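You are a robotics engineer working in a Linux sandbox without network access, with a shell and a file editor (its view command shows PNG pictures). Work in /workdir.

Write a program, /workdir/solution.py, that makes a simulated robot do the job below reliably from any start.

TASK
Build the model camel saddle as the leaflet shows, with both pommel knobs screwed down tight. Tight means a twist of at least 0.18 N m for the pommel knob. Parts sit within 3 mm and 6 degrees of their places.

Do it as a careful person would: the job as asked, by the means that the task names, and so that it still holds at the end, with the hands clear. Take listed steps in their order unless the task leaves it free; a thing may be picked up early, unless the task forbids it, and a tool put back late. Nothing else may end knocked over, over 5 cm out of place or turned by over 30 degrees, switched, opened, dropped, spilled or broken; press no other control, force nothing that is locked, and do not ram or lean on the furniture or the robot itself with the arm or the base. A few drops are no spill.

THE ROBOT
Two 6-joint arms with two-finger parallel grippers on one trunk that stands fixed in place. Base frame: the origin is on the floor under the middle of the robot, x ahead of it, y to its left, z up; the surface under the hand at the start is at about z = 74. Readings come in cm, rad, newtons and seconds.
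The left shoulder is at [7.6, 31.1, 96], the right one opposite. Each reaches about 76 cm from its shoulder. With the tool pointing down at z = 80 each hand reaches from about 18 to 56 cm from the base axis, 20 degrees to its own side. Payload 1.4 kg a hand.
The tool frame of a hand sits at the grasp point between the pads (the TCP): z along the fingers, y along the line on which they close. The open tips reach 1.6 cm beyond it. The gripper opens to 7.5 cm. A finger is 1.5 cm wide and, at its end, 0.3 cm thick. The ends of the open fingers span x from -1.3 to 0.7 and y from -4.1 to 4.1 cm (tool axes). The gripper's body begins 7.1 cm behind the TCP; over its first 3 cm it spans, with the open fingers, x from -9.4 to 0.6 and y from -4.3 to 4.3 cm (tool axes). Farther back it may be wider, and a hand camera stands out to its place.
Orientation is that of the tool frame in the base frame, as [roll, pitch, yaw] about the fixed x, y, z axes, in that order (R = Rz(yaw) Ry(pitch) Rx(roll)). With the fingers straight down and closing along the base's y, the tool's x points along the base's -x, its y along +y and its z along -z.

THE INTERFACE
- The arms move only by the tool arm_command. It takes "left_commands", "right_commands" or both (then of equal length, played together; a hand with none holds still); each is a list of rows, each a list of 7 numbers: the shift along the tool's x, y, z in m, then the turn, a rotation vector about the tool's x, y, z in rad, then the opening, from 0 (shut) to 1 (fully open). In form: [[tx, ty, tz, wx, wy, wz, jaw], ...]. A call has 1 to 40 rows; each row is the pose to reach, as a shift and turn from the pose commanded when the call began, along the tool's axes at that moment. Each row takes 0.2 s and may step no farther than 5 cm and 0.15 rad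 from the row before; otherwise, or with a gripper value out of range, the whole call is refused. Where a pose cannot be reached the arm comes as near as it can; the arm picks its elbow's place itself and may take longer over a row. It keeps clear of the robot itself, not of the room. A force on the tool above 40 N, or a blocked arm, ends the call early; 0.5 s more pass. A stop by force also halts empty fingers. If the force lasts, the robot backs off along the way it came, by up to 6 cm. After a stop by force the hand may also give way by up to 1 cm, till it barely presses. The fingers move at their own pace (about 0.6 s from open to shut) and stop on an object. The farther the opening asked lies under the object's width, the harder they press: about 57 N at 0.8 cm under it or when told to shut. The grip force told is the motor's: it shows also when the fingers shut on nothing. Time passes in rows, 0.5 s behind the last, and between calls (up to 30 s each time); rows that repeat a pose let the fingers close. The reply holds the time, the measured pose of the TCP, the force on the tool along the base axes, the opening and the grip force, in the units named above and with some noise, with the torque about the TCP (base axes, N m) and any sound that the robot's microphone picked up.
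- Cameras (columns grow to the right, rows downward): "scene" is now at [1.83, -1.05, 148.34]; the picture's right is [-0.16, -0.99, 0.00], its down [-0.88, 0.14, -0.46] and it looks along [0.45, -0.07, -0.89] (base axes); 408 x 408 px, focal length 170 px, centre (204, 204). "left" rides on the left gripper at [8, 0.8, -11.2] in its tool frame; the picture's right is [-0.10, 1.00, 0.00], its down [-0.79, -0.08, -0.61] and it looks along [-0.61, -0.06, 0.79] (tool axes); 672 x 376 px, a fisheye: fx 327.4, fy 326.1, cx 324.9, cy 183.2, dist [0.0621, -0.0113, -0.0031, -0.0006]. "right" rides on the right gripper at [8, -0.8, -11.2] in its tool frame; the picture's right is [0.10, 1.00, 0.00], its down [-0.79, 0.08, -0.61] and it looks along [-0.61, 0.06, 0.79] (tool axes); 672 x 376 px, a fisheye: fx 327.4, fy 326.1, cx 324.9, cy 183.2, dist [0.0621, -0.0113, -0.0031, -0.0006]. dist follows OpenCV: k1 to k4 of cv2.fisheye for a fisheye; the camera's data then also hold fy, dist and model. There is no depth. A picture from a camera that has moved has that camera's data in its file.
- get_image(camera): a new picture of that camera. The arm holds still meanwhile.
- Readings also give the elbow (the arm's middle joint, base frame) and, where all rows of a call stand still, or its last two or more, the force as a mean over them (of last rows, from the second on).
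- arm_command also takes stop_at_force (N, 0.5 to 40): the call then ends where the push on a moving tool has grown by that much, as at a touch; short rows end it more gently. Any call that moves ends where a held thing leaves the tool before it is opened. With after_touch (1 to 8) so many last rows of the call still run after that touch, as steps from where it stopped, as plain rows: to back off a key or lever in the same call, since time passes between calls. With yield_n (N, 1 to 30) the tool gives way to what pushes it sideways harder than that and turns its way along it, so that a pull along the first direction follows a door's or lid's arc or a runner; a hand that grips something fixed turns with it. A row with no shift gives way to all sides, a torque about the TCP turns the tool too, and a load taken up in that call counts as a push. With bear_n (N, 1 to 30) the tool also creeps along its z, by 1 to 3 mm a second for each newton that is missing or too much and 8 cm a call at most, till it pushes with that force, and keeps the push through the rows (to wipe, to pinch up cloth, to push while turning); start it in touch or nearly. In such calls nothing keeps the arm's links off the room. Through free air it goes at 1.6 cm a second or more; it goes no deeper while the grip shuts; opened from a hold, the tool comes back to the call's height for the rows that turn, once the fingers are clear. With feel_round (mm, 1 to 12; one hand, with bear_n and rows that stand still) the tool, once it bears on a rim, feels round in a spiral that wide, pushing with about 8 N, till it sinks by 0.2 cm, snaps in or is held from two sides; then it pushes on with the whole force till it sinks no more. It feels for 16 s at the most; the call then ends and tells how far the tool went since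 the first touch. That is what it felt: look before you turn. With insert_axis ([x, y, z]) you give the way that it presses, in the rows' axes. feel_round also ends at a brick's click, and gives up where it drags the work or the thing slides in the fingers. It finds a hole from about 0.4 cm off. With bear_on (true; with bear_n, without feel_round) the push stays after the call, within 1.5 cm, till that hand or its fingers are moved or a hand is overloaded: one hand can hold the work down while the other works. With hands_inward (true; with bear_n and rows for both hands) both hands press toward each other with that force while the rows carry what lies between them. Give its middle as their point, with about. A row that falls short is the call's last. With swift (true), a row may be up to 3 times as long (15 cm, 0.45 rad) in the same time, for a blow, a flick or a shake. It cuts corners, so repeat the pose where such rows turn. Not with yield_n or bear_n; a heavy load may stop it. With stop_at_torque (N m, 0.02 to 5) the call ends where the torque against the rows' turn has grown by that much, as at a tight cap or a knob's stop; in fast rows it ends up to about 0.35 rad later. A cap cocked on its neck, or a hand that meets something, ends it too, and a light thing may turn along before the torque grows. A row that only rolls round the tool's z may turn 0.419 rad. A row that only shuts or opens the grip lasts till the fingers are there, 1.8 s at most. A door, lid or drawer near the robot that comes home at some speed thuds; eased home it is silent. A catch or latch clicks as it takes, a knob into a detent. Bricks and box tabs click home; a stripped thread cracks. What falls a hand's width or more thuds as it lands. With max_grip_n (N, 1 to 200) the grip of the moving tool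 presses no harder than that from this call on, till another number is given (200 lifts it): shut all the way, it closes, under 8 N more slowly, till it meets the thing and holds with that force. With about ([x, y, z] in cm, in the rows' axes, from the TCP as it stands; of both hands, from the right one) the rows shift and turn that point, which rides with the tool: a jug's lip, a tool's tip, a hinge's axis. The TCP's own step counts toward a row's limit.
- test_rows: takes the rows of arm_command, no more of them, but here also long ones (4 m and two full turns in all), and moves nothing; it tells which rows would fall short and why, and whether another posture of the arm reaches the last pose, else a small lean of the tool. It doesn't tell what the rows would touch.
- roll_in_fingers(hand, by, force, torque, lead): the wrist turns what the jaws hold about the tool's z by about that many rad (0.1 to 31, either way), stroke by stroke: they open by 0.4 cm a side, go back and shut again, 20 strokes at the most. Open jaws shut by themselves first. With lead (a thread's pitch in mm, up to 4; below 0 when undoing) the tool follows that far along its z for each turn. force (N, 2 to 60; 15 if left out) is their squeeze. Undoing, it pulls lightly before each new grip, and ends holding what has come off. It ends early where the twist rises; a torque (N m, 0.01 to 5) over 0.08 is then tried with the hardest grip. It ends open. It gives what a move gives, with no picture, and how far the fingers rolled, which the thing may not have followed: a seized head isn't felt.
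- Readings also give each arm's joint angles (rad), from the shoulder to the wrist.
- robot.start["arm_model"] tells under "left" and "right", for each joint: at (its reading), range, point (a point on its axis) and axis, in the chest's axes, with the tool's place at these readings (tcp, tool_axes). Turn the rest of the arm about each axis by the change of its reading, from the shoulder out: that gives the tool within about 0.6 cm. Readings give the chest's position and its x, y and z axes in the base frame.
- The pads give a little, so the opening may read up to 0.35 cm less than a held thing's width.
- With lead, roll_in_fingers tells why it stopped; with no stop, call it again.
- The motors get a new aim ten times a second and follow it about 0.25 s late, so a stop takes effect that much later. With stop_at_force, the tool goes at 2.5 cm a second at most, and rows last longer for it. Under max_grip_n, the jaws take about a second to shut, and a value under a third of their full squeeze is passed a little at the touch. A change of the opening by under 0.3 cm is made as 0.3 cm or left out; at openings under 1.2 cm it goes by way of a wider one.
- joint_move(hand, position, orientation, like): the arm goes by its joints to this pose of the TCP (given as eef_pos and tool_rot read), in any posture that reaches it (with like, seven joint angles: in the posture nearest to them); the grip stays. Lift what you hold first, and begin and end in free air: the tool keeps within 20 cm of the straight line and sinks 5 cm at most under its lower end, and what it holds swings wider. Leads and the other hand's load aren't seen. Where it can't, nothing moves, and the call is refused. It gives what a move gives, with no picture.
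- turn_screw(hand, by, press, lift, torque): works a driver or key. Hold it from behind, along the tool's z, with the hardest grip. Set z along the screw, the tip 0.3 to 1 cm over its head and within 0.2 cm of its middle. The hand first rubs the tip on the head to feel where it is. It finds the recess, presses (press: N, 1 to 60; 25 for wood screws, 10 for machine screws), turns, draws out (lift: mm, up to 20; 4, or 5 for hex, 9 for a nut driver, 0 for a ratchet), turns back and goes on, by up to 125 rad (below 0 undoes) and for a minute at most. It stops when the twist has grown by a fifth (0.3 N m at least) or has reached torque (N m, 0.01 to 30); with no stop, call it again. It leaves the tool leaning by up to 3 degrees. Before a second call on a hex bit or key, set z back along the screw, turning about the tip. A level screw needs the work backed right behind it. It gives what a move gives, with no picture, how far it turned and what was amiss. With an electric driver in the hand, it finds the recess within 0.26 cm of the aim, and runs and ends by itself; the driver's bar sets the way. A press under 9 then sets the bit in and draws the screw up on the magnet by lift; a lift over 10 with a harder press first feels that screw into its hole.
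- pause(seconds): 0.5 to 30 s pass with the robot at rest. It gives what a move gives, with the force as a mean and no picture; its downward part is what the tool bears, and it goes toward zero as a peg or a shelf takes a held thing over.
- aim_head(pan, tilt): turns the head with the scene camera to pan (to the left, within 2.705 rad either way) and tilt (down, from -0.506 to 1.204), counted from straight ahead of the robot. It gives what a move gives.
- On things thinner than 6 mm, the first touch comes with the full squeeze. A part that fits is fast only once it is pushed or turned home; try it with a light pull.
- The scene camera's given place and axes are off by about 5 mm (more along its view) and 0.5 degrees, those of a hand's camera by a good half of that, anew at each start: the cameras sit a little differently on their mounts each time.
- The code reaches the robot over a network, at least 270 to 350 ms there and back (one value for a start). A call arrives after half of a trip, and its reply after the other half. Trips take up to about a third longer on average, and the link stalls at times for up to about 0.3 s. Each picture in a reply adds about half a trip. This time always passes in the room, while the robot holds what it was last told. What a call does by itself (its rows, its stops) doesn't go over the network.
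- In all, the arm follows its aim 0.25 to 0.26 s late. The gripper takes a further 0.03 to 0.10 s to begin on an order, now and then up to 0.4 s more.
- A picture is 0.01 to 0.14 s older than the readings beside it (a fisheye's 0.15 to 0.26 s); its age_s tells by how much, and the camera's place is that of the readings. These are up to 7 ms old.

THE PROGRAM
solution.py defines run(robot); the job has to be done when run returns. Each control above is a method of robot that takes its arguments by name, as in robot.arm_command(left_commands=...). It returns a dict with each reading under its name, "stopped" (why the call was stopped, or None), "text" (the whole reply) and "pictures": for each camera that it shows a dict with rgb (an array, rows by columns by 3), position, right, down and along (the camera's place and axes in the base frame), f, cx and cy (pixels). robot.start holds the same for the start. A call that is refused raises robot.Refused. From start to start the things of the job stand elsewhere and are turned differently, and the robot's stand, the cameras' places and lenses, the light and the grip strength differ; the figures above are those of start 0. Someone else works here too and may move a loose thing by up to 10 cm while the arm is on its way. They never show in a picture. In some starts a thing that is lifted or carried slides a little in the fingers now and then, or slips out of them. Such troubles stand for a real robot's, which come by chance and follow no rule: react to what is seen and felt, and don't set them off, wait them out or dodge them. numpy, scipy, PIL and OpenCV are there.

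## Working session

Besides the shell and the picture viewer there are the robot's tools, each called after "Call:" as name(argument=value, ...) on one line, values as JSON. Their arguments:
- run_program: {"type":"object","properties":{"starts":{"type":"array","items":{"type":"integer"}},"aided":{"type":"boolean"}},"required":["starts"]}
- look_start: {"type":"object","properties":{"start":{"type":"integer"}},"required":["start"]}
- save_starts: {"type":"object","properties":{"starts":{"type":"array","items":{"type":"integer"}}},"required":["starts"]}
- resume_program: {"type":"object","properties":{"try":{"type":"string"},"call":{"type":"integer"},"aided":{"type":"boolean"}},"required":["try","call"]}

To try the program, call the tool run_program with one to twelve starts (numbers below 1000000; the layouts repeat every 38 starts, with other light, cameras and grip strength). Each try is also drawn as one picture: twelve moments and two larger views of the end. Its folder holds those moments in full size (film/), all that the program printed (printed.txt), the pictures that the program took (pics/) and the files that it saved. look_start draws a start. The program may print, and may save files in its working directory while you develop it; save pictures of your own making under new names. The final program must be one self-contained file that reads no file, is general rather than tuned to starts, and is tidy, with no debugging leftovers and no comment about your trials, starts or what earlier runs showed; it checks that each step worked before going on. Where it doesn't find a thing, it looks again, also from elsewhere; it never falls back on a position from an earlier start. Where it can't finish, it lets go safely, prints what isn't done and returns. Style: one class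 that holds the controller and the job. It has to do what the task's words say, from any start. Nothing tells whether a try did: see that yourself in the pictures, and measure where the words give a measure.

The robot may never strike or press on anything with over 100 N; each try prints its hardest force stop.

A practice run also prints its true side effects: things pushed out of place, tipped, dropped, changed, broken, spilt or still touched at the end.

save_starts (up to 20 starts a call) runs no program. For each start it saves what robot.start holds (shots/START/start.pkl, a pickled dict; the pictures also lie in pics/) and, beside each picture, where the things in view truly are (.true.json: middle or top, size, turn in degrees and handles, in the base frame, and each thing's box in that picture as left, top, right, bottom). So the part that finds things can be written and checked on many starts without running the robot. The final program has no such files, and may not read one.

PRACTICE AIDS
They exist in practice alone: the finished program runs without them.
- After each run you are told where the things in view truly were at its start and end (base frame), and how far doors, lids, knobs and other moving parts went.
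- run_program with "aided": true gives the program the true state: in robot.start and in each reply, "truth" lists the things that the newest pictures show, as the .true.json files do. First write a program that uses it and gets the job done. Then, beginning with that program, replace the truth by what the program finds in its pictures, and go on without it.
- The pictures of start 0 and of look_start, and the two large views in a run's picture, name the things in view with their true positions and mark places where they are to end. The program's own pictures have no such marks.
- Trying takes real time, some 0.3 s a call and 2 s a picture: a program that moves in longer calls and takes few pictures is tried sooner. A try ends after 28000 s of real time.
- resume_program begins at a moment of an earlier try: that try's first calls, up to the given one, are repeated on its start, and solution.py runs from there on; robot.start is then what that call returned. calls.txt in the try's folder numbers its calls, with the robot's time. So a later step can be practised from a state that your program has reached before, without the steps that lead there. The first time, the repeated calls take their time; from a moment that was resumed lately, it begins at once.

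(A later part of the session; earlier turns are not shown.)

```bash
cd /workdir && sed -n 1,610p src/7_job.py
```

```text
# ---------------------------------------------------------------- the job

# The tool's true pose differs from its reading by a shift and a turn in the axes before the last joint.
# Their sigmas: for a constant, for a slope along each joint and for a part that holds only nearby.
USUAL_JOINTS = np.array([0, 0.5, 1.6, 1.0, 0, 0])
ERROR_SIGMA = np.ravel([[0.35, 0.35, 0.55] + [rad(2.2)] * 3, [0.35, 0.7, 0.35] + [rad(0.7)] * 3]
                       + [[0.35] * 3 + [rad(0.7)] * 3] * 4 + [[0.15] * 3 + [rad(0.7)] * 3, [0.12] * 3 + [rad(0.25)] * 3])
BACKLASH = np.array([0.08] * 3 + [rad(0.15)] * 3)
FRICTION = rad([0.08, 0.42, 0.22, 0.32, 0.12, 0.12])
MOST_SAG = rad([0.8, 2.0, 1.7, 1.7, 1.2, 1.0])
PARKED = np.array([1.2, 0, 1.7, 1.2, 0, 0])
MIN_SLACK = 0.06
MIN_ROOM = 0.15
PICK_RISE = 3.2
GENTLE, FIRM = 8, 200
THREAD, LEAD, TIGHT = 0.62, 0.1, 0.26
TRIES = np.array([[0, 0, 0], [0, 0, 0], [0.25, 0, 0], [-0.25, 0, 0], [0, 0.2, 0], [0, -0.2, 0], [0.5, 0, 0], [-0.5, 0, 0]])
ASTRAY, SIGHT = 14.0, 52.0
MOST_TROUBLES = 8
DETOUR, HOPELESS = 2.2, 30.0
NO_PLAN = Record(cost=np.inf)
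FOOTPRINT = box([0, 0, 10], [25, 15.2, 20])


def cost_of(option):
    return option.cost


def regrip_cost(sort):
    """Lattices and arches stand on the table only on their narrow tenons."""
    return DETOUR * (3 if sort in (LATTICE, ARCH) else 1)


def apart(sites, site):
    """How far the frame's ends are, at most, from where they would be on another site."""
    return norm((sites - site)[..., :2, 3], axis=-1) + 12 * np.abs(sites[..., :2, 0] @ site[:2, 1])


class SaddleBuilder:
    """Moves the arms by what the cameras show and builds the saddle step by step."""

    def __init__(self, robot):
        self.robot = robot
        self.random = np.random.default_rng(0)
        self.arms = [Record(name=name, side=side, jaw=1.0, load=None, hold=None, setbacks=0, calibrated=False,
                            errors=0 * ERROR_SIGMA, spread=np.diag(ERROR_SIGMA ** 2), seen_at=USUAL_JOINTS,
                            sag=np.zeros(6), lens=make_view(robot.start["pictures"][name]))
                     for name, side in (("left", 1), ("right", -1))]
        self.note(robot.start)
        for arm in self.arms:
            arm.aim, arm.mount = arm.read, inv(arm.read) @ arm.lens.T
        self.table = self.site = None
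        self.troubles = 0
        self.things = []
        self.add(LEAFLET)
        self.frame = self.add(FRAME)
        for sort, content, places in RACKS:
            rack = self.add(sort)
            for local in places:
                self.add(content, rack, local)
        for sort in (SEAT, KNOB, KNOB, COLLAR, COLLAR):
            self.add(sort)

    # ------------------------------------------------------------ readings and plain moves

    def note(self, reply):
        for arm in self.arms:
            R = Rotation.from_euler("xyz", reply[arm.name + "_tool_rot"]).as_matrix()
            arm.read = pose(reply[arm.name + "_eef_pos"], R)
            arm.width = reply[arm.name + "_width"]
        return reply

    def error_terms(self, arm, joints):
        nearness = np.exp(-(norm(joints - arm.seen_at, axis=-1, keepdims=True) / 0.6) ** 2)
        return np.concatenate([np.ones_like(nearness), joints - USUAL_JOINTS, nearness], -1)

    def error_at(self, arm, read):
        """The true pose of the tool in the axes of its reading, for one or many readings."""
        joints = joints_of(arm.side, read)
        error = self.error_terms(arm, joints) @ arm.errors.reshape(-1, 6)
        roll = poses_of(0, joints[..., 5:] * UP)
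        return roll @ poses_of(error[..., :3], error[..., 3:]) @ np.swapaxes(roll, -1, -2)

    def tool(self, arm):
        return arm.read @ self.error_at(arm, arm.read)

    def as_read(self, arm, T, rounds=3):
        """What the readings tell when the tool truly is at T."""
        read = T
        for _ in range(rounds):
            read = T @ inv(self.error_at(arm, read))
        return read

    def joints(self, arm, T=None, rounds=3):
        """The joints' readings now, or with the tool at T."""
        return joints_of(arm.side, arm.read if T is None else self.as_read(arm, T, rounds))

    def send(self, arm, path, touch=False, **options):
        """Plays a path of joint readings. The command leads each joint by its sag and by its friction."""
        start = self.joints(arm)
        lead, commands = joints_of(arm.side, arm.aim) - start, []
        for before, joints in zip([start, start, *path], [start, *path]):
            lead = np.clip(lead + 4 * (joints - before), arm.sag - FRICTION, arm.sag + FRICTION)
            commands.append(tool_of(arm.side, joints + lead))
        for first in range(0, len(commands), 20):
            chunk = commands[first:first + 20]
            rows = [[*(untwist(inv(arm.aim) @ T) * [0.01, 0.01, 0.01, 1, 1, 1]), arm.jaw] for T in chunk]
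            reply = self.note(self.robot.arm_command(**{arm.name + "_commands": rows}, **options))
            arm.aim = chunk[-1]
            if reply["stopped"] or "out of reach" in reply["text"]:
                arm.aim, arm.sag = arm.read, np.zeros(6)
                raise RuntimeError(f"the arm was stopped: {reply['stopped'] or 'a pose is out of reach'}")
        if not touch:
            lead += path[-1] - self.joints(arm)
            arm.sag = np.clip(np.clip(arm.sag, lead - FRICTION, lead + FRICTION), -MOST_SAG, MOST_SAG)
        return reply

    def glide(self, arm, T, step=1.5, touch=False):
        """One straight move of the tool to T, with time to settle."""
        goal = self.as_read(arm, T)
        distance, angle = gap(arm.read, goal)
        count = int(max(distance / step, angle / 0.09)) + 1
        poses = np.array([between(arm.read, goal, min(i / count, 1)) for i in range(1, count + 4)])
        return self.send(arm, joints_of(arm.side, poses), touch)

    def move(self, arm, T, step=1.5):
        """A straight move through free air, repeated where it falls short."""
        for _ in range(3):
            self.glide(arm, T, step)
            distance, angle = gap(self.tool(arm), T)
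            if distance + 6 * angle < 0.6:
                return
            if distance > 3:
                break
        raise RuntimeError("the hand does not get to its place")

    def set_jaw(self, arm, width, squeeze=FIRM):
        arm.jaw = float(np.clip(width / FULL_OPENING, 0, 1))
        self.send(arm, [self.joints(arm)] * (2 if squeeze == FIRM else 8), touch=True, max_grip_n=squeeze)

    # ------------------------------------------------------------ what is where

    def add(self, sort, base=None, local=np.eye(4)):
        """A thing that is yet to be found. `lost` tells how far from its last place a thing may be."""
        self.things.append(Record(tag=object(), kind=sort, T=raised(local, -999), base=base, local=local, doubt=1.0,
                                  lost=0.0 if base else np.inf, home=None, tight=False))
        return self.things[-1]

    def group(self, thing):
        """The thing and all that it carries."""
        return [thing] + [part for other in self.things if other.base is thing for part in self.group(other)]

    def root(self, thing):
        return self.root(thing.base) if thing.base else thing

    def standing(self):
        """The things that stand on the table."""
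        held = [arm.load for arm in self.arms]
        return [thing for thing in self.things
                if not (thing.base or thing.lost or thing in held or thing.kind is LEAFLET)]

    def shift(self, thing, T):
        motion = T @ inv(thing.T)
        for member in self.group(thing):
            member.T = motion @ member.T

    def follow_loads(self):
        for arm in self.arms:
            if arm.load:
                self.shift(arm.load, self.tool(arm) @ arm.hold)

    def bodies(self, without=()):
        """The (shape, pose) of the things whose place is known."""
        self.follow_loads()
        return [(BEAM_SHADE, np.eye(4))] + [(thing.kind.form, thing.T) for thing in self.things
                                            if not (thing in without or self.root(thing).lost)]

    def held(self, arm):
        """The (shape, pose in the tool's axes) of the load."""
        return [(arm.load.kind.form, arm.hold)] if arm.load else []

    def hand(self, arm):
        return hand_solids(arm.width if arm.load else max(arm.width, arm.jaw * FULL_OPENING), self.held(arm))

    def cloud(self, without=()):
        """Points on all that is in the way; lost things count where they were last."""
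        self.follow_loads()
        return np.vstack([BEAM.cloud] + [apply(thing.T, thing.kind.form.cloud) for thing in self.things if thing not in without])

    # ------------------------------------------------------------ looking

    def picture(self, camera):
        return make_view(self.robot.get_image(camera=camera)["pictures"][camera])

    def scene_view(self, pan, tilt):
        self.note(self.robot.aim_head(pan=pan, tilt=tilt))
        view = self.picture("scene")
        view.blind = hidden_by_robot(view, [(arm.side, self.joints(arm)) for arm in self.arms])
        view.arm = None
        return view

    def hand_view(self, arm):
        """A new picture from the hand, with the camera where the arm is believed to hold it."""
        view = self.picture(arm.name)
        joints = self.joints(arm)
        fade = np.r_[np.ones(len(ERROR_SIGMA) - 6), self.error_terms(arm, joints)[-1] * np.ones(6)]
        arm.errors = arm.errors * fade
        arm.spread = arm.spread * np.outer(fade, fade) + np.diag((1 - fade ** 2) * ERROR_SIGMA ** 2)
        arm.spread[-6:, -6:] += np.diag(BACKLASH ** 2)
        arm.seen_at = joints
        view.T = self.tool(arm) @ arm.mount
        view.blind = hidden_by_hand(view, arm.mount, arm.width)
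        view.arm, view.table = arm, self.table
        return view

    def camera_span(self, arm):
        """Six directions in which the arm's errors may lie: how they move the camera and change the errors."""
        terms = np.kron(self.error_terms(arm, arm.seen_at), np.eye(6))
        root = np.linalg.cholesky(terms @ arm.spread @ terms.T)
        return adjoint(inv(arm.mount) @ pose(R=rz(arm.seen_at[5]))) @ root, arm.spread @ terms.T @ inv(root).T

    def match(self, view, things, search=0.0, least=0.0):
        """Fits loose things, with what they carry, and the arm's errors to a hand picture.

        Notes for each whether it was seen: None where too little of it is in view.
        """
        arm = view.arm
        camera, gain = self.camera_span(arm)
        parts = [part for thing in things for part in self.group(thing)]
        blocks = [camera] + [freedom(0.04, 0.04, 0, 0, 0, 0.004) if part.base else
                             freedom(part.doubt, part.doubt, 0, 0, 0, part.doubt / 12) for part in parts]
        ends = np.cumsum([block.shape[1] for block in blocks])
        camera, *spans = [np.pad(block, ((0, 0), (end - block.shape[1], ends[-1] - end)))
                          for block, end in zip(blocks, ends)]
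        for part, span in zip(parts, spans):
            span[5] *= not part.kind.round
            if part.base and not part.kind.round:
                part.T = between(part.T, part.base.T @ part.local, 0.4)
            if part.base:
                span += adjoint(inv(part.T) @ part.base.T) @ spans[parts.index(part.base)]
        movers = [(part.kind.form, part.T, span) for part, span in zip(parts, spans)]
        others = self.bodies(parts)
        reaches = (12, 6, 3, 2) if search else (6, 3, 2)
        fits = [fit_edges(view, movers, camera, others, reaches)]
        if search and fits[0].amount > 8 and fits[0].worst < 0.6:
            main = int(np.argmax(np.trace(fits[0].amounts, axis1=1, axis2=2)))
            for motion in search_edges(view, [mover[:2] for mover in movers], main, search, (-0.07, 0.0, 0.07), others):
                start = state_for(view, movers[main], camera, motion)
                fits.append(fit_edges(view, movers, camera, others, reaches, start))
        fit = max(fits, key=lambda f: f.share + f.worst - f.cost / (f.amount + 50) - (f.amount < 0.5 * fits[0].amount))
        self.last_fit = fit
        for thing in things:
            own = [self.root(part) is thing for part in parts]
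            found = thing.found = tally(fit.hits[own], fit.amounts[own])
            thing.seen = None if found.amount < (8 if thing.kind.round else 40) else bool(
                found.share > 0.47 and found.worst > 0.38 and found.share + found.worst > least)
        good = [thing for thing in things if thing.seen]
        if good and any(thing.seen is False for thing in things):
            self.match(view, good, search)
        elif good:
            arm.errors = arm.errors + gain @ fit.state[:6]
            arm.spread = arm.spread - gain @ (np.eye(6) - fit.spread[:6, :6]) @ gain.T
            view.T = self.tool(arm) @ arm.mount
            for part, T in zip(parts, fit.poses):
                if self.root(part).seen:
                    part.T, part.doubt = T, 0.12
        for thing in things:
            if search and thing.kind is SEAT:
                self.count_diamonds(view, thing)

    def count_diamonds(self, view, seat):
        """The seat's pattern repeats, so a fit may have caught on the wrong diamond: tries the next on either side."""
        span, others = freedom(0.5, 0.5, 0, 0, 0, 0.04), self.bodies([seat])
        fits = [fit_one(view, SEAT.form, seat.T @ pose([i * DIAMOND, 0, 0]), span, others) for i in (0, -1, 1)]
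        best = max(fits, key=grade_of)
        if min(best.amount, fits[0].amount) > 40 and best.share > 0.55 and grade_of(best) > grade_of(fits[0]) + 0.15:
            seat.T, seat.doubt = best.poses[0], 0.5

    def look(self, arm, thing, search=0.0, strict=False):
        """Corrects the arm and the things in view by a picture, and makes sure that the thing is there.

        Unless the look is strict, a faint outline will do for that.
        """
        view = self.hand_view(arm)
        root = self.root(thing)
        self.match(view, self.standing(), search)
        if root.seen is False:
            faint, doubt, root.doubt = root.found, root.doubt, 1.0
            self.match(view, [root], 2.5, faint.share + faint.worst + 0.25 * (not strict))
            if root.seen is False and (strict or faint.share < 0.28):
                root.lost = ASTRAY
                raise RuntimeError(f"the {root.kind.name} is not where it was")
            root.doubt = min(root.doubt, doubt)
        return view

    def measure_hold(self, view):
        """Measures how the load sits between the pads: as it was gripped, as it was last found, or as it has slid since.

        An arch, held by its round post, may also have spun about it.
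        """
        arm, sort = view.arm, view.arm.load.kind
        tool, others = self.tool(arm), self.bodies([arm.load])
        level = pose(R=ry(np.arctan2(tool[2, 0], tool[2, 2])))

        def fitted(hold, slide=0.05, sink=0.11, sway=0.025, start=0.0):
< truncated lines 306-342 >
...e > 0.1:
            self.shift(thing, T)
            if thing.kind is SEAT:
                self.count_diamonds(view, thing)
            thing.lost, thing.doubt = 0.0, 1.0

    def vantages(self, arm):
        """Free poses of the empty hand, high over the table, at random: (joints, the view from there)."""
        hand, cloud = self.hand(arm), self.cloud()
        arm.lens.blind = hidden_by_hand(arm.lens, arm.mount, 0)
        for swing, out, pitch, yaw in self.random.uniform([-1.1, 18, -0.25, -0.6], [0.5, 48, 0.6, 0.6], (150, 4)):
            R = rz(swing * arm.side)
            tool = pose(shoulder_of(arm.side) + R @ [out, 0, 1], R @ rz(yaw) @ ry(-pitch) @ DOWN)
            joints = self.joints(arm, tool)
            if slack(joints) > 0.1 and self.room(arm, joints, hand, cloud, 5)[1] >= 5:
                yield joints, Record(**{**vars(arm.lens), "T": tool @ arm.mount, "table": self.table})

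    def in_sight(self, view, points):
        """Which of the points the view shows well and from aslant, together with what is round them."""
        eye = view.T[:3, 3]
        seen = in_picture(view, points, 2.8, SIGHT) & (unit(eye - points)[:, 2] < 0.94)
        seen[seen] = first_hit(eye, points[seen], [(Record(solids=[form.hull]), T) for form, T in self.bodies()]) > 1
        return seen

    def overview(self, arms, points):
        """A picture from the hand that can see most of the points, or None if none can see any."""
        options = [(self.in_sight(view, points).sum(), arm, joints) for arm in arms for joints, view in self.vantages(arm)]
        count, arm, joints = max(options, key=lambda option: option[0], default=(0, None, None))
        if not count:
            return None
        self.park(self.arms[arm.side > 0])
        self.set_jaw(arm, 0)
        self.travel(arm, joints)
        view = self.hand_view(arm)
        self.match(view, self.standing(), 6)
        return view

    def calibrate(self, arm):
        """Finds how the camera sits on the hand, by the fingers' outline against the table; then the arm's errors."""
        outline = apply(inv(arm.mount), np.vstack([apply(T, FINGER.P[FINGER.length > 0][::9]) for T in finger_poses(6)]))

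        def bare(view):
            points = apply(view.T, outline)
            return np.mean(over_table(view, points, 3) & np.isinf(first_hit(view.T[:3, 3], points, self.bodies())))

        self.park(self.arms[arm.side > 0])
        self.travel(arm, max(self.vantages(arm), key=lambda vantage: bare(vantage[1]))[0])
        mount, span = arm.mount, freedom(0.17, 0.2, 0.35, 0.004, 0.004, 0.004)
        for width, reaches in ((FULL_OPENING, (14, 8, 4, 2)), (4.5, (6, 3, 2))):
            self.set_jaw(arm, width)
            view = self.picture(arm.name)
            view.T = mount
            fit = fit_edges(view, [(FINGER, T, 0 * span) for T in finger_poses(arm.width)], span, reaches=reaches)
            self.last_fit = fit
            if fit.worst < 0.45:
                raise RuntimeError("the fingers are not seen well")
            mount, span = fit.camera, span @ np.linalg.cholesky(fit.spread)
        arm.mount = mount
        marks = [apply(thing.T, ring(3, 8, sides=5)) for thing in self.standing() if not thing.kind.round]
        if not (marks and self.overview([arm], np.vstack(marks)) and any(thing.seen for thing in self.standing())):
            raise RuntimeError("the hand's camera does not find the things that the head's has seen")
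        arm.calibrated = True

    def views(self):
        """Ever more pictures to find things in: from the hands as they are, from the head, from the hands moved about."""
        for arm in self.arms:
            if arm.calibrated and not self.parked(arm):
                view = self.hand_view(arm)
                self.match(view, self.standing(), 2.5)
                yield view
        for pan, tilt in ((0, 0.95), (0.4, 1.0), (-0.4, 0.85)):
            if any(thing.lost and not thing.kind.round for thing in self.things):
                for arm in self.arms:
                    self.park(arm)
                view = self.scene_view(pan, tilt)
                self.table = self.table or find_table(view)
                yield view
        for arm in self.arms:
            if not arm.calibrated:
                self.calibrate(arm)
        unseen = spots_on(self.table, 3) + 1.5 * UP
        while True:
            near = [norm(unseen - thing.T[:3, 3], axis=1) < thing.lost for thing in self.missing()]
            unseen = unseen[np.any(near, 0)]
            view = self.overview([arm for arm in self.arms if not arm.load], unseen)
            if not view:
                return
            seen = self.in_sight(view, unseen)
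            yield view
            if not seen.any():
                return
            unseen = unseen[~seen]

    def missing(self):
        return [thing for thing in self.things if thing.lost and thing.kind is not LEAFLET]

    def survey(self):
        """Finds all things whose place is not known.

        Where that fails, the next search takes in the whole table and also makes sure of the small things found so far.
        """
        for view in self.views():
            for thing in self.things:
                if thing.lost and (view.arm or not thing.kind.round):
                    self.spot(view, thing, thing.lost)
            if not self.missing():
                return
        missing = self.missing()
        if any(np.isinf(thing.lost) and thing.kind.round for thing in missing):
            for thing in self.standing():
                thing.lost = 3.0 * thing.kind.round
        for thing in missing:
            thing.lost = np.inf
        raise RuntimeError("not found: " + ", ".join(thing.kind.name for thing in missing))

    # ------------------------------------------------------------ planning

    def reach_cost(self, arm, tools, rise, least=MIN_SLACK):
        """For tool poses with a straight way up by `rise`: 0 with joints to spare, infinite out of reach."""
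        low, high = (self.as_read(arm, raised(tools, height), 1) for height in (-0.3, rise))
        joints = joints_of(arm.side, high)
        spare = np.minimum(slack(joints), slack(joints_of(arm.side, low)))
        x, z = (low[..., axis, :3] @ HAND_MARKS.T + low[..., axis, 3:] for axis in (0, 2))
        spare *= np.maximum(x - BEAM_FRONT, z - BEAM_TOP).min(-1) > 0.85
        costs = 20 * np.maximum(0.33 - spare, 0) ** 2 + 30 * np.maximum(0.12 - spare, 0) + 0.1 * np.abs(joints[..., 5])
        behind_beam = (x[..., 0] < BEAM_FRONT - 2) & (low[..., 2, 3] < BEAM_TOP)
        return np.where(spare > least, costs + behind_beam, np.inf)

    def best_turn(self, arm, hand, tools, costs, rise, cloud, limit=np.inf, least=MIN_ROOM):
        """Adds the cost of narrow room to that of the tool poses: (the lowest cost under the limit, its index)."""
        best = (np.inf, None)
        for i in np.argsort(costs):
            room, cost = 1.5, costs[i]
            for height in np.linspace(0, rise, int(rise / 2) + 2):
                if cost < limit:
                    tool = raised(tools[i], height)
                    room = clearance(links_of(arm.side, joints_of(arm.side, tool))[0], tool, hand, cloud, room)
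                    cost = costs[i] + (1.5 - room) ** 2 + 8 * max(0.55 - room, 0) if room > least else np.inf
            if cost < limit:
                best, limit = (cost, i), cost
        return best

    def reach_costs(self, arm, sort, source, target, turns=slice(None)):
        """For one or many poses, by grasp: its own cost, and by turn those of taking at source and of giving at target."""
        fitting = any(np.allclose(target[..., 2, 3] - TABLE, slot[2, 3], atol=0.1) for slot in sort.slots)
        costs = self.turning_cost(arm, target)[..., None] if fitting and sort is KNOB else sort.costs
        rise = sort.rise if fitting else 2.5
        first = self.reach_cost(arm, source[..., None, None, :, :] @ sort.takes[:costs.shape[-1], turns], PICK_RISE)
        second = self.reach_cost(arm, target[..., None, None, :, :] @ sort.gives[:costs.shape[-1], turns], rise)
        if fitting:
            second += sort.awkward[:costs.shape[-1], turns]
        return Record(own=costs, first=first, second=second, rise=rise, least=costs + first.min(-1) + second.min(-1))

    def rough_cost(self, sort, source, target):
        """By reach alone, for one or many poses: how hard it is to take a thing from source to target."""
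        turns = slice(None, None, 2 if sort.round else 1)
        return np.min([self.reach_costs(arm, sort, source, target, turns).least.min(-1) for arm in self.arms], 0)

    def plan(self, thing, source, target):
        """The best arm and grasp to take a thing from source to target; NO_PLAN if there is none."""
        sort, cloud = thing.kind, self.cloud(self.group(thing))
        here, there = (cloud[norm(cloud[:, :2] - T[:2, 3], axis=1) < 38] for T in (source, target))
        best = NO_PLAN
        for arm in self.arms:
            reach = self.reach_costs(arm, sort, source, target)
            chance = self.random.random(len(reach.own)) * max(self.troubles - 1, 0)
            for i in () if arm.load else np.argsort(reach.least + chance):
                takes, gives, cost = sort.takes[i], sort.gives[i], reach.own[i] + chance[i]
                if reach.least[i] + chance[i] >= best.cost:
                    break
                first, j = self.best_turn(arm, sort.hand, source @ takes, reach.first[i], PICK_RISE, here, best.cost - cost)
                if j is not None:
                    cost += first
                    second, k = self.best_turn(arm, sort.hand, target @ gives, reach.second[i], reach.rise, there, best.cost - cost)
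                    if k is not None:
                        best = Record(cost=cost + second, arm=arm, thing=thing, take=takes[j], hold=gives[j],
                                      target=target @ gives[k] @ inv(gives[j]))
        return best

    def routes(self, start, goal):
        """Corner lists from start to goal: the straight way, then ever longer detours, mostly upward."""
        routes = []
        for size in np.linspace(0.1, 1, 120):
            corners = [end + size * (self.random.normal(0, 0.22, 6) + [0, -0.6 * self.random.random(), 0, 0, 0, 0])
                       for end in (start, goal)]
            if self.random.random() < 0.4:
                corners = [np.mean(corners, 0)]
            if slack(np.array(corners)).min() > 0.1:
                routes.append([start, *corners, goal])
        return [[start, goal]] + sorted(routes, key=lambda r: norm(np.diff(r, axis=0) * [2, 2, 2, 1, 1, 0.5], axis=1).sum())

    def room(self, arm, joints, hand, cloud, enough):
        """The tool's place at these readings, and the arm's distance from the cloud."""
        links, R = links_of(arm.side, joints)
        read = pose(links[2] + R @ HAND, R)
        tool = read @ self.error_at(arm, read)
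        return tool[:3, 3], clearance(links, tool, hand, cloud, enough)

    def room_now(self, arm):
        return self.room(arm, self.joints(arm), self.hand(arm), self.cloud([arm.load]), 5)[1]

    def travel(self, arm, goal):
        """Takes the arm to the joint angles by a way that keeps clear of everything known."""
        other = self.arms[arm.side > 0]
        start, hand = self.joints(arm), self.hand(arm)
        cloud = np.vstack([self.cloud([arm.load]), arm_cloud(other.side, self.joints(other), self.hand(other))])
        ends = [self.room(arm, joints, hand, cloud, 5) for joints in (start, goal)]
        if ends[1][1] < 0 or slack(goal) < 0:
            raise RuntimeError("the hand's goal is blocked or out of reach")

        def free(joints, margin):
            place, room = self.room(arm, joints, hand, cloud, margin)
            return room >= min(margin, *(least - 0.2 + 0.05 * margin * norm(place - end) for end, least in ends))

        routes = self.routes(start, goal)
        for margin in (5, 2.5, 1.2):
            for corners in routes:
                if all(free(joints, margin) for joints in corners[1:-1]) and all(
                        free(joints, margin) for joints in self.random.permutation(joint_path(arm.side, corners, 1.5, 0.1))):
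                    return self.send(arm, joint_path(arm.side, corners, 3, 0.1) + [goal, goal])
        raise RuntimeError("there is no free way for the arm")

    def parked(self, arm):
        return norm(self.joints(arm) - PARKED * [arm.side, 1, 1, 1, 1, 1]) < 0.2

    def park(self, arm):
        if not self.parked(arm):
            self.travel(arm, PARKED * [arm.side, 1, 1, 1, 1, 1])

    def stand_for(self, arm, thing, goal):
        """Joint angles near the tool pose `goal` at which the hand is clear of all and its camera sees the thing well."""
        hand, cloud = self.hand(arm), self.cloud([arm.load])
        marks = np.vstack([apply(part.T, part.kind.form.cloud) for part in self.group(self.root(thing))])
        marks = self.random.choice(marks, 150)
        arm.lens.blind = hidden_by_hand(arm.lens, arm.mount, arm.width)
        axes, stands = rz(heading(goal)), []
        for back, aside, up in product((-3, 0, 3, 6, 9), (-7, 0, 7), (0, 2, 4, 6)):
            tool = pose(axes @ [back, aside, up]) @ goal
            joints, camera = self.joints(arm, tool), tool @ arm.mount
            if slack(joints) > 0.03:
                screens = [(BEAM_SHADE, np.eye(4))] + [(form, tool @ T) for form, T in self.held(arm)]
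                shown = usable(arm.lens, project(arm.lens, apply(inv(camera), marks)))
                shown &= (first_hit(camera[:3, 3], marks, screens) > 1) & (unit(camera[:3, 3] - marks)[:, 2] < 0.975)
                merit = self.room(arm, joints, hand, cloud, 4)[1] + 5 * min(shown.mean(), 0.5)
                stands.append((merit + 0.1 * up - 0.12 * abs(back - 3) - 0.07 * abs(aside), joints))
        if not stands:
            raise RuntimeError(f"the {thing.kind.name} is out of reach")
        return max(stands, key=lambda stand: stand[0])[1]

    def approach(self, arm, thing, goal):
        """Brings the hand to goal(), near the thing, after a look at it from a safe distance."""
        self.park(self.arms[arm.side > 0])
        self.travel(arm, self.stand_for(arm, thing, goal()))
        for other in self.standing():
            other.doubt = max(other.doubt, 0.3)
        view = self.look(arm, thing, 2.5, strict=True)
        seen = self.root(thing).seen
        for other in self.standing():
            if other.seen is False:
                self.spot(view, other, ASTRAY)
        if arm.load:
            self.measure_hold(view)
        self.travel(arm, self.joints(arm, goal()))
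        return self.look(arm, thing, 1.5, strict=not seen)

    # ------------------------------------------------------------ handling

    def come_down(self, arm, thing, goal, heights, within, lever=0.0):
        """Goes down by steps over goal(), which follows the thing as it is seen.
```

```bash
cd /workdir && sed -n 610,1126p src/7_job.py
```

```text
        """Goes down by steps over goal(), which follows the thing as it is seen.

        Joints that keep their direction lag steadily, so each step makes up for the miss of the last.
        At the end the point `lever` under the tool is within about the given distance of its line.
        Tells whether the way down was free.
        """
        for i, height in enumerate([*heights, *[heights[-1]] * 6]):
            self.glide(arm, raised(goal(), height), 0.5)
            if (self.tool(arm) - goal())[2, 3] > height + 0.8:
                return False
            view = self.look(arm, thing)
            if arm.load and i < len(heights):
                self.measure_hold(view)
            point = goal()[:3, 3] + (height - lever) * UP
            miss = apply(self.tool(arm) @ inv(raised(goal(), height)), point) - point
            more = i + 1 - len(heights)
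            if more >= 0 and norm(miss * [1, 1, 0.4]) + 4 * gap(self.tool(arm), goal())[1] < within + 0.02 * more:
                break
        return True

    def reach_round(self, arm, thing, take):
        """Brings the open fingers round a thing, with the tool at `take` in its axes."""
        self.set_jaw(arm, thing.kind.opening)
        self.approach(arm, thing, lambda: raised(thing.T @ take, PICK_RISE))
        if not self.come_down(arm, thing, lambda: thing.T @ take, (PICK_RISE - 0.7, 1.2, 0.4, 0), 0.15):
            raise RuntimeError(f"the fingers do not get down round the {thing.kind.name}")

    def shut_on(self, arm, thing, lean=0.0):
        """Fingers that lean to the thing press gently, so that they do not tip what it stands in."""
        self.set_jaw(arm, 0, GENTLE if lean else FIRM)
        if not -0.4 < arm.width - thing.kind.width < 0.4 + 2 * lean:
            if thing is not arm.load:
                self.root(thing).lost = ASTRAY
            raise RuntimeError(f"the fingers missed the {thing.kind.name}")

    def pick(self, plan, slot=None, errand=None):
        """Lifts a thing, which is then to be fitted in the slot, or to be stood at the pose `errand`."""
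        arm, thing, lean = plan.arm, plan.thing, round(gap(plan.take, plan.hold)[1], 2)
        self.reach_round(arm, thing, plan.take)
        self.shut_on(arm, thing, lean)
        slip = untwist(inv(plan.take) @ inv(thing.T) @ self.tool(arm)) * [1, 0, 1, 0, 1, thing.kind is ARCH]
        thing.home = thing.base or thing.home
        arm.load, arm.slot, arm.errand, thing.base = thing, slot, errand, None
        arm.hold = arm.taken = arm.gripped = inv(plan.hold @ twist(slip))
        arm.grade, arm.lean, arm.setbacks = 1.6, lean, 0
        self.move(arm, raised(self.tool(arm), PICK_RISE), 0.7)
        if lean:
            self.shut_on(arm, thing)
        self.measure_hold(self.hand_view(arm))

    def let_go(self, arm, base, rise):
        thing = arm.load
        self.follow_loads()
        arm.load, thing.base = None, base
        self.set_jaw(arm, thing.kind.opening)
        self.move(arm, raised(self.tool(arm), rise))

    def set_down(self, arm, target):
        """Stands the load on the table."""
        thing = arm.load
        self.travel(arm, self.joints(arm, raised(target @ inv(arm.hold), 2.5)))
        view = self.hand_view(arm)
        self.match(view, self.standing(), 1.5)
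        self.measure_hold(view)
        if depth_in(thing.kind.form.hull, apply(inv(target), self.cloud([thing]))).max() > -0.8:
            arm.setbacks += 1
            raise RuntimeError(f"the place for the {thing.kind.name} is taken")
        self.move(arm, raised(target @ inv(arm.hold), 0.8))
        self.glide(arm, raised(target @ inv(arm.hold), -0.4), 0.25, touch=True)
        self.let_go(arm, None, PICK_RISE)
        self.shift(thing, target)
        thing.doubt, thing.home = 0.6, None
        self.look(arm, thing, 1.5)

    def insert(self, arm, base, local):
        """Fits the load at the pose `local` in the axes of `base`."""
        thing, sort, root = arm.load, arm.load.kind, self.root(base)
        aside = np.zeros(3)

        def goal():
            return base.T @ local @ pose(aside) @ inv(arm.hold)

        def lower(height, step):
            """Goes down and tells how high above its seat the load has stayed."""
            self.glide(arm, raised(goal(), height), step, touch=True)
            self.measure_hold(self.look(arm, base))
            return (self.tool(arm) @ arm.hold - base.T @ local)[2, 3]

        def enters():
            if sort is KNOB:
                self.glide(arm, raised(goal(), THREAD - 0.4), 0.15, touch=True)
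                return (self.tool(arm) - goal())[2, 3] < THREAD + 0.3 or self.thread_holds(arm, base)
            return lower(sort.entry - 1.3, 0.2) < sort.entry - 0.6 and any(lower(-0.6, 0.3) < 0.45 for _ in range(2))

        def sticks():
            """Rises for a new try. If the base comes along, the load is in it after all, and both are put back."""
            low = self.tool(arm)
            self.move(arm, raised(low, sort.rise + (goal() - low)[2, 3]), 0.7)
            self.match(self.hand_view(arm), [root], 1.5)
            stuck = root.seen is False and root.found.share < 0.22
            if stuck:
                self.glide(arm, raised(low, -0.5), 0.4, touch=True)
            return stuck

        if sort is KNOB:
            local = local @ pose(R=rz(self.widest_sweep(arm, goal())[0]))
        heights = sort.entry + np.array([1.8, 1.1, 0.65, 0.3])
        for aside in TRIES:
            self.measure_hold(self.approach(arm, base, lambda: raised(goal(), sort.rise)))
            if self.come_down(arm, base, goal, heights, 0.13, inv(arm.hold)[2, 3]) and enters() or sticks():
                break
        else:
            arm.setbacks += 2
            raise RuntimeError(f"the {sort.name} does not go in")
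        if sort is KNOB:
            arm.load, thing.base, thing.T = None, self.frame, raised(base.T @ local, THREAD)
            return self.screw(arm, thing, inv(arm.hold))
        self.let_go(arm, root, PICK_RISE + 1)
        thing.T, thing.local, thing.home = base.T @ local, local, None
        self.check_seat(self.look(arm, base), thing)

    def check_seat(self, view, thing):
        """A part that stands proud of its seat counts as loose again."""
        fit = fit_one(view, thing.kind.form, thing.T, freedom(0.03, 0.03, 0.5, 0, 0, 0), self.bodies([thing]), (12, 6, 3, 2))
        self.last_fit = fit
        if fit.share > 0.4 and (fit.poses[0] - thing.T)[2, 3] > 0.45:
            thing.T, thing.base = fit.poses[0], None
            raise RuntimeError(f"the {thing.kind.name} is not seated")

    def post_under(self, T):
        return min((part for part in self.group(self.frame) if part.kind is ARCH), key=lambda arch: norm((arch.T - T)[:2, 3]))

    def reach_with_load(self, arm, target, rise):
        """The load's pose for the best way to bring it, as it is held, to the target; None if there is no way."""
        sort = arm.load.kind
        cloud = self.cloud([arm.load])
        tools = target @ sort.turns @ inv(arm.taken)
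        give = self.best_turn(arm, sort.hand, tools, self.reach_cost(arm, tools, rise, 0.02), rise, cloud, least=0.0)[1]
        return None if give is None else target @ sort.turns[give]

    def deliver(self, arm):
        """Fits the load in its slot, or else in the other. Where that is not wanted or not possible, puts it away."""
        sort = arm.load.kind
        slots = [] if arm.errand is not None else sorted(self.free_slots(sort), key=lambda slot: slot is not arm.slot)
        if sort is KNOB:
            slots = [slot for slot in slots if self.sweeps(arm, self.frame.T @ slot @ UPRIGHT)[1].max() > 0.7]
        options = (self.reach_with_load(arm, self.frame.T @ slot, sort.rise) for slot in slots)
        target = next((target for target in options if target is not None), None)
        if target is None or arm.setbacks > 2:
            self.troubles += arm.errand is None
            return self.put_away(arm)
        base = self.post_under(target) if sort.round else self.frame
        local = inv(base.T) @ target
        if sort.round:
            local = pose(local[2, 3] * UP, rz(heading(local)))
        self.insert(arm, base, local)

    def free_spots(self, thing, near, room=4.0):
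        """Poses on the table with room round the thing, those nearest to a point first."""
        cloud, hull = self.cloud(self.group(thing)), thing.kind.form.hull
        if self.site is not None and thing is not self.frame:
            cloud = np.vstack([cloud, apply(self.site, FRAME.form.cloud)])
        spots = [pose(spot, rz(angle)) for spot in table_grid(4, (24, 54), (-44, 45))
                 for angle in ((0,) if thing.kind.round else rad([0, 45, 90, 135]))]
        for spot in sorted(spots, key=lambda T: norm(T[:3, 3] - near)):
            if depth_in(self.table, apply(spot, hull.corners)).min() > 2 and depth_in(hull, apply(inv(spot), cloud)).max() < -room:
                yield spot

    def put_away(self, arm):
        """Puts the load back in its rack, or stands it on the table: where its errand says, or else nearby."""
        thing = arm.load
        if thing.home and arm.errand is None:
            rack, local = thing.home, thing.local
            target = self.reach_with_load(arm, rack.T @ local, PICK_RISE)
            return self.insert(arm, rack, local if target is None else inv(rack.T) @ target)
        wanted = [] if arm.errand is None or arm.setbacks > 1 else [arm.errand]
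        near = (thing.T if arm.errand is None else arm.errand)[:3, 3]
        for spot in chain(wanted, self.free_spots(thing, near), self.free_spots(thing, near, 1.5)):
            target = self.reach_with_load(arm, spot, 2.5)
            if target is not None:
                return self.set_down(arm, target)
        raise RuntimeError(f"there is no room to put the {thing.kind.name} down")

    def lay_down(self, arm):
        """The last resort for a load: lowers it onto whatever is under it and lets go."""
        for _ in range(8):
            self.glide(arm, raised(self.tool(arm), min(0.3 - self.room_now(arm), 0)), 0.7, touch=True)
        self.let_go(arm, None, PICK_RISE)

    # ------------------------------------------------------------ screwing

    def sweeps(self, arm, T):
        """For turns of the tool from T about the upright through it: how far it could then go on clockwise."""
        turns = -np.arange(64) * np.pi / 32
        place = [*T[:2, 3], TABLE + KNOB_SEAT + UPRIGHT[2, 3]]
        tools = pose(place) @ poses_of(0, turns[:, None] * UP) @ pose(R=T[:3, :3])
        cloud = self.cloud([arm.load, *self.group(self.frame)])
        joints = self.joints(arm, tools)
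        free = np.isfinite(self.reach_cost(arm, tools, KNOB.rise, 0.0)) & (slack(joints) > MIN_SLACK)
        free[free] = [self.room(arm, angles, KNOB.hand, cloud, 2)[1] > 1 for angles in joints[free]]
        return turns, np.array([np.argmin(np.roll(free, -i)) - 1 for i in range(64)]) * np.pi / 32

    def widest_sweep(self, arm, T):
        turns, lengths = self.sweeps(arm, T)
        if lengths.max() < 0.6:
            raise RuntimeError("the hand has no room to turn the knob")
        return turns[lengths.argmax()], lengths.max()

    def thread_holds(self, arm, post):
        """Tells by a light, short pull whether the knob has taken the thread: the post and its collar then come along."""
        before = self.tool(arm)
        for height in (0.8, 1.1):
            if (self.tool(arm) - before)[2, 3] < 0.55:
                self.glide(arm, raised(before, height), 0.2, touch=True)
        view, rise = self.hand_view(arm), (self.tool(arm) - before)[2, 3]
        parts = [part for part in self.group(self.frame) if norm((part.T - post.T)[:2, 3]) < 2]
        span = freedom(0.05, 0.05, 0.1, 0, 0, 0)
        stayed, lifted = (fit_edges(view, [(part.kind.form, raised(part.T, height), adjoint(inv(part.T) @ post.T) @ span)
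                                           for part in parts], 0 * span, self.bodies(parts), (4, 3, 2)) for height in (0, rise))
        self.last_fit = (stayed, lifted, rise)
        holds = lifted.share > stayed.share - 0.04
        if holds:
            self.glide(arm, raised(before, -0.3), 0.2, touch=True)
        return holds

    def turning_cost(self, arm, T):
        """For one or many poses of a knob on its stud: how short the strokes there would be."""
        free = np.isfinite(self.reach_cost(arm, T[..., None, :, :] @ KNOB.gives[0], PICK_RISE)).sum(-1)
        return np.where(free >= 5, 0.25 * (10 - free), np.inf)

    def stroke(self, arm, start, axis, idle, careful):
        """Turns the gripped knob clockwise about the point `axis` till it is tight or the wrist can go no farther.

        The hand presses down, so that the frame does not turn along. `idle` collects the torques of the free thread.
        Returns the angle turned and the twist reached.
        """
        length = self.sweeps(arm, start)[1][0]
        angle = torque = 0.0
        while angle < length and torque < TIGHT:
            step = 0.1 if careful or torque > 0.08 else 0.4
            angles = np.minimum(angle + step * np.array([0, 0.2, 0.4, 0.6, 0.8, 1, 1, 1]), length)
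            press = 0.6 + 3 * max(torque, 0.15 * careful)
            path = pose(axis - press * UP) @ poses_of(0, -angles[:, None] * UP) @ pose(-axis) @ start
            readings = [self.send(arm, self.joints(arm, path), touch=True)[arm.name + "_torque"][2]]
            usual = np.median(idle[:60])
            if readings[0] - usual > 0.05:
                readings += [self.robot.pause(seconds=0.5)[arm.name + "_torque"][2] for _ in range(3)]
            angle, torque = angles[-1], np.mean(readings) - usual
            careful &= angle < 0.5
            idle.append(readings[0])
        return angle, torque

    def screw(self, arm, knob, take):
        """Screws down the knob, gripped on its stud with the tool at `take`, till a fresh grip finds it tight at once."""
        idle, total, torque = [0.0, 0.03, 0.06], 0.0, 0.0
        while total < 2 * THREAD / LEAD * 2 * np.pi:
            was_tight = torque >= TIGHT
            angle, torque = self.stroke(arm, knob.T @ take, knob.T[:3, 3], idle, torque > 0.08)
            total += max(angle, 0.5)
            knob.T[2, 3] = max(knob.T[2, 3] - angle * LEAD / (2 * np.pi), self.frame.T[2, 3] + KNOB_SEAT)
            knob.tight = was_tight and torque >= TIGHT and angle < 0.45
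            self.glide(arm, raised(self.tool(arm), -0.1), touch=True)
            self.set_jaw(arm, KNOB.opening)
            if knob.tight:
                return self.move(arm, raised(self.tool(arm), PICK_RISE))
            take = pose(R=rz(heading(inv(knob.T) @ self.tool(arm) @ pose(R=DOWN)))) @ UPRIGHT
            back = wrap(self.widest_sweep(arm, knob.T @ take)[0] - np.pi + 0.5) + np.pi - 0.5
            turns = np.linspace(0, back, int(abs(back) / 0.09) + 2)
            self.send(arm, self.joints(arm, knob.T @ poses_of(0, turns[:, None] * UP) @ take))
            take = pose(R=rz(back)) @ take
            self.look(arm, knob, 1.0)
            self.come_down(arm, knob, lambda: knob.T @ take, (0,), 0.15)
            self.shut_on(arm, knob)
        raise RuntimeError("the knob does not get tight")

    def screw_on(self, knob):
        """Takes up the work on a knob that is on its stud but not yet tight."""
        take = UPRIGHT
        arm = max(self.arms, key=lambda arm: self.sweeps(arm, knob.T @ take)[1].max())
        take = pose(R=rz(self.widest_sweep(arm, knob.T @ take)[0])) @ take
        self.reach_round(arm, knob, take)
        self.shut_on(arm, knob)
        self.screw(arm, knob, take)

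    # ------------------------------------------------------------ the frame's place

    def free_slots(self, sort):
        fitted = [thing for thing in self.group(self.frame) if thing.kind is sort]
        return [slot for slot in sort.slots if all(norm((self.frame.T @ slot - thing.T)[:3, 3]) > 3 for thing in fitted)]

    def loose(self, sort):
        return [thing for thing in self.things if thing.kind is sort and self.root(thing) is not self.frame]

    @contextmanager
    def in_thought(self):
        """Things that are rearranged within are put back afterwards."""
        saved = [(thing.T, thing.base) for thing in self.things]
        yield
        for thing, (T, base) in zip(self.things, saved):
            thing.T, thing.base = T, base

    def ways(self, sort):
        """For each loose part and free slot: the plan to bring it straight there, and the cost of that or of a detour."""
        for thing in self.loose(sort):
            for slot in self.free_slots(sort):
                target = self.frame.T @ slot
                plan = self.plan(thing, thing.T, target)
                cost = plan.cost
                if cost > regrip_cost(sort):
                    ends = [min(self.plan(thing, T, T).cost, HOPELESS) for T in (thing.T, target)]
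                    cost = min(cost, regrip_cost(sort) + ends[0] / 2 + ends[1])
                yield Record(cost=min(cost, 2 * HOPELESS), thing=thing, slot=slot, plan=plan)

    def best_way(self, sort):
        """The way to bring a part after which the other one of its sort follows best; `total` is the cost of both."""
        best = None
        for way in sorted(self.ways(sort), key=cost_of):
            if not best or way.cost + 0.3 < best.total:
                with self.in_thought():
                    way.thing.T, way.thing.base = self.frame.T @ way.slot, self.frame
                    way.total = way.cost + min((other.cost for other in self.ways(sort)), default=0)
                if not best or way.total < best.total - 0.1:
                    best = way
        return best

    def room_at(self, sites, thing):
        """How far a thing is from the saddle on each of the sites."""
        cloud = apply(thing.T, thing.kind.form.cloud[::3])
        return np.array([-depth_in(FOOTPRINT, apply(inv(site), cloud)).max() for site in sites])

    def movable(self):
        return [thing for thing in self.standing() if thing.kind in STEPS]

    def moves_to_site(self):
        """Plays through, in thought, how small parts are cleared off the site and the frame is stood there: the plans."""
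        plans = []
        if apart(self.site, self.frame.T) > 2.5:
            for thing in [thing for thing in self.movable() if self.room_at([self.site], thing)[0] < 2] + [self.frame]:
                spots = [self.site] if thing is self.frame else islice(self.free_spots(thing, thing.T[:3, 3]), 10)
                plans.append(min((self.plan(thing, thing.T, spot) for spot in spots), key=cost_of, default=NO_PLAN))
                if plans[-1] is not NO_PLAN:
                    self.shift(thing, plans[-1].target)
        return plans

    def rehearse(self, site, enough):
        """The cost of the whole job with the frame at the site, added up till it is `enough`."""
        self.site = site
        with self.in_thought():
            total = sum(DETOUR + plan.cost / 2 for plan in self.moves_to_site())
            for sort in STEPS:
                if total < enough:
                    total += self.best_way(sort).total
                    for thing, slot in zip(self.loose(sort), self.free_slots(sort)):
                        thing.T, thing.base = self.frame.T @ slot, self.frame
        return total

    def sites(self):
        """Places for the frame, unlike each other, those first that promise most by reach and room."""
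        sites = np.array([pose([x, y, TABLE], rz(rad(angle))) for x in np.arange(29, 58, 2.5)
                          for y in range(-27, 28, 3) for angle in range(0, 180, 15)])
        corners = sites[:, None, :3, :3] @ FOOTPRINT.corners[..., None] + sites[:, None, :3, 3:]
        sites = sites[(depth_in(self.table, corners[..., 0]).min(1) > 1) & (corners[..., 0, 0].min(1) > BEAM_FRONT + 3)]
        costs = np.zeros(len(sites))
        for thing in self.things:
            if thing is not self.frame and not thing.base:
                rooms = self.room_at(sites, thing)
                costs += np.where(rooms > 2, 0.25 * np.maximum(7 - rooms, 0), 2 * DETOUR if thing.kind in STEPS else np.inf)
        sites, costs = sites[costs < np.inf], costs[costs < np.inf]
        costs += self.rough_cost(FRAME, self.frame.T, sites) / 2
        for sort in STEPS:
            things, slots = self.loose(sort), self.free_slots(sort)
            table = np.full((len(things), len(slots), len(sites)), HOPELESS)
            for j, slot in enumerate(slots):
                regrip = regrip_cost(sort) + self.rough_cost(sort, sites @ slot, sites @ slot)
                for i, thing in enumerate(things):
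                    table[i, j] = np.minimum(table[i, j], np.minimum(self.rough_cost(sort, thing.T, sites @ slot), regrip))
            costs += np.minimum(table.trace(), table[::-1].trace())
        while np.isfinite(costs).any():
            site = sites[costs.argmin()]
            yield site
            costs[apart(sites, site) < 4.5] = np.inf

    def choose_site(self):
        """Settles where the saddle is built: where the frame stands, or where the arms reach it better."""
        best, least = self.frame.T, self.rehearse(self.frame.T, np.inf)
        for i, site in enumerate(islice(self.sites(), 40)):
            if i >= 12 and least < HOPELESS:
                break
            cost = self.rehearse(site, least)
            if cost < least:
                best, least = site, cost
        self.site = best

    # ------------------------------------------------------------ the job

    def detour(self, thing, target, least):
        """The best plan to stand a part on a handier spot on its way to the target, if both legs cost under `least`."""
        best, spots = NO_PLAN, np.array(list(self.free_spots(thing, thing.T[:3, 3])))
        if len(spots):
            extra = regrip_cost(thing.kind) - DETOUR / 2 + norm((spots - thing.T)[:, :2, 3], axis=1) / 80
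            rough = extra + self.rough_cost(thing.kind, thing.T, spots) / 2 + self.rough_cost(thing.kind, spots, target)
            for i in np.argsort(rough):
                if rough[i] < least:
                    plan = self.plan(thing, thing.T, spots[i])
                    cost = extra[i] + plan.cost / 2 + self.plan(thing, spots[i], target).cost
                    if cost < least:
                        best, least = plan, cost
        return best

    def draw_out(self, seat):
        """Draws a seat that lies too near the robot to be gripped outward, with one finger in one of its holes."""
        tools, cloud = seat.T @ HOOKS, self.cloud([seat])
        options = [(*self.best_turn(arm, SEAT.hand, tools, self.reach_cost(arm, tools, PICK_RISE), PICK_RISE, cloud), arm)
                   for arm in self.arms]
        _, index, arm = min(options, key=lambda option: option[0])
        if index is None:
            raise RuntimeError("no finger gets to the seat")
        self.reach_round(arm, seat, HOOKS[index])
        seat.lost = ASTRAY
        self.set_jaw(arm, 3)
        self.glide(arm, pose([3.5, 0, 0]) @ self.tool(arm), 0.3, touch=True)
        self.retreat(arm)

    def fetch(self, sort):
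        """Picks up the next part, to fit it or to stand it on a handier spot first."""
        way = self.best_way(sort)
        if way.cost < way.plan.cost:
            plan = self.detour(way.thing, self.frame.T @ way.slot, way.plan.cost)
            if plan is not NO_PLAN:
                return self.pick(plan, errand=plan.target)
        if way.plan is NO_PLAN:
            raise RuntimeError(f"no arm can bring the {sort.name}")
        return self.pick(way.plan, slot=way.slot)

    def undone(self):
        """What is still to do, in the leaflet's order."""
        knobs = [part for part in self.group(self.frame) if part.kind is KNOB and not part.tight]
        return [f"fit the {sort.name}" for sort in STEPS for _ in self.free_slots(sort)] + ["tighten the knob"] * len(knobs)

    def work(self):
        """Does whatever comes next."""
        if self.missing():
            return self.survey()
        for arm in self.arms:
            if arm.load:
                return self.deliver(arm)
        for seat in self.loose(SEAT):
            if seat.T[0, 3] < BEAM_FRONT + 8 and self.plan(seat, seat.T, seat.T) is NO_PLAN:
                return self.draw_out(seat)
        fitted = self.group(self.frame)[1:]
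        for part in fitted:
            if part.kind is KNOB and not part.tight:
                return self.screw_on(part)
        if not fitted:
            if self.site is None:
                self.choose_site()
            with self.in_thought():
                plans = self.moves_to_site()
            if NO_PLAN in plans:
                self.site = None
                raise RuntimeError("the frame cannot be brought to its site")
            if plans:
                return self.pick(plans[0], errand=plans[0].target)
        return self.fetch(next(sort for sort in STEPS if self.free_slots(sort)))

    def retreat(self, arm):
        """After a trouble: notes if the load has slipped out, lets go of all but a load, and rises clear."""
        thing = arm.load
        arm.setbacks += 1
        if thing and arm.width < thing.kind.width - 0.6:
            self.follow_loads()
            arm.load = None
            if thing.home:
                thing.base, thing.T = thing.home, thing.home.T @ thing.local
            else:
                thing.T, thing.lost = pose([*thing.T[:2, 3], TABLE], rz(heading(thing.T))), ASTRAY
        if not arm.load and arm.jaw == 0 and arm.width > 0.3:
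            self.set_jaw(arm, arm.width + 2.4)
        for _ in range(4):
            goal = raised(self.tool(arm), 2.5)
            if self.room_now(arm) >= 5 or slack(self.joints(arm, goal)) < 0:
                break
            self.glide(arm, goal, 0.7)

    def attempt(self, action, *arguments):
        """Tells whether the action went well; if not, the arms draw back."""
        try:
            action(*arguments)
            return True
        except (RuntimeError, self.robot.Refused) as trouble:
            print("trouble:", trouble)
            self.troubles += 1
        if action != self.retreat:
            self.note(self.robot.pause(seconds=1))
            for arm in self.arms:
                self.attempt(self.retreat, arm)
        return False

    def build(self):
        fewest = len(self.undone())
        for _ in range(120):
            if not self.undone() or self.troubles > MOST_TROUBLES:
                break
            self.attempt(self.work)
            if len(self.undone()) < fewest:
                fewest, self.troubles = len(self.undone()), 0
        for arm in self.arms:
            for action in (self.put_away, self.put_away, self.put_away, self.lay_down):
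                if arm.load:
                    self.attempt(action, arm)
            for _ in range(3):
                self.attempt(self.park, arm)
        print("not done: " + ", ".join(self.undone()) if self.undone() else "The saddle is built and both knobs are tight.")


def run(robot):
    SaddleBuilder(robot).build()
```

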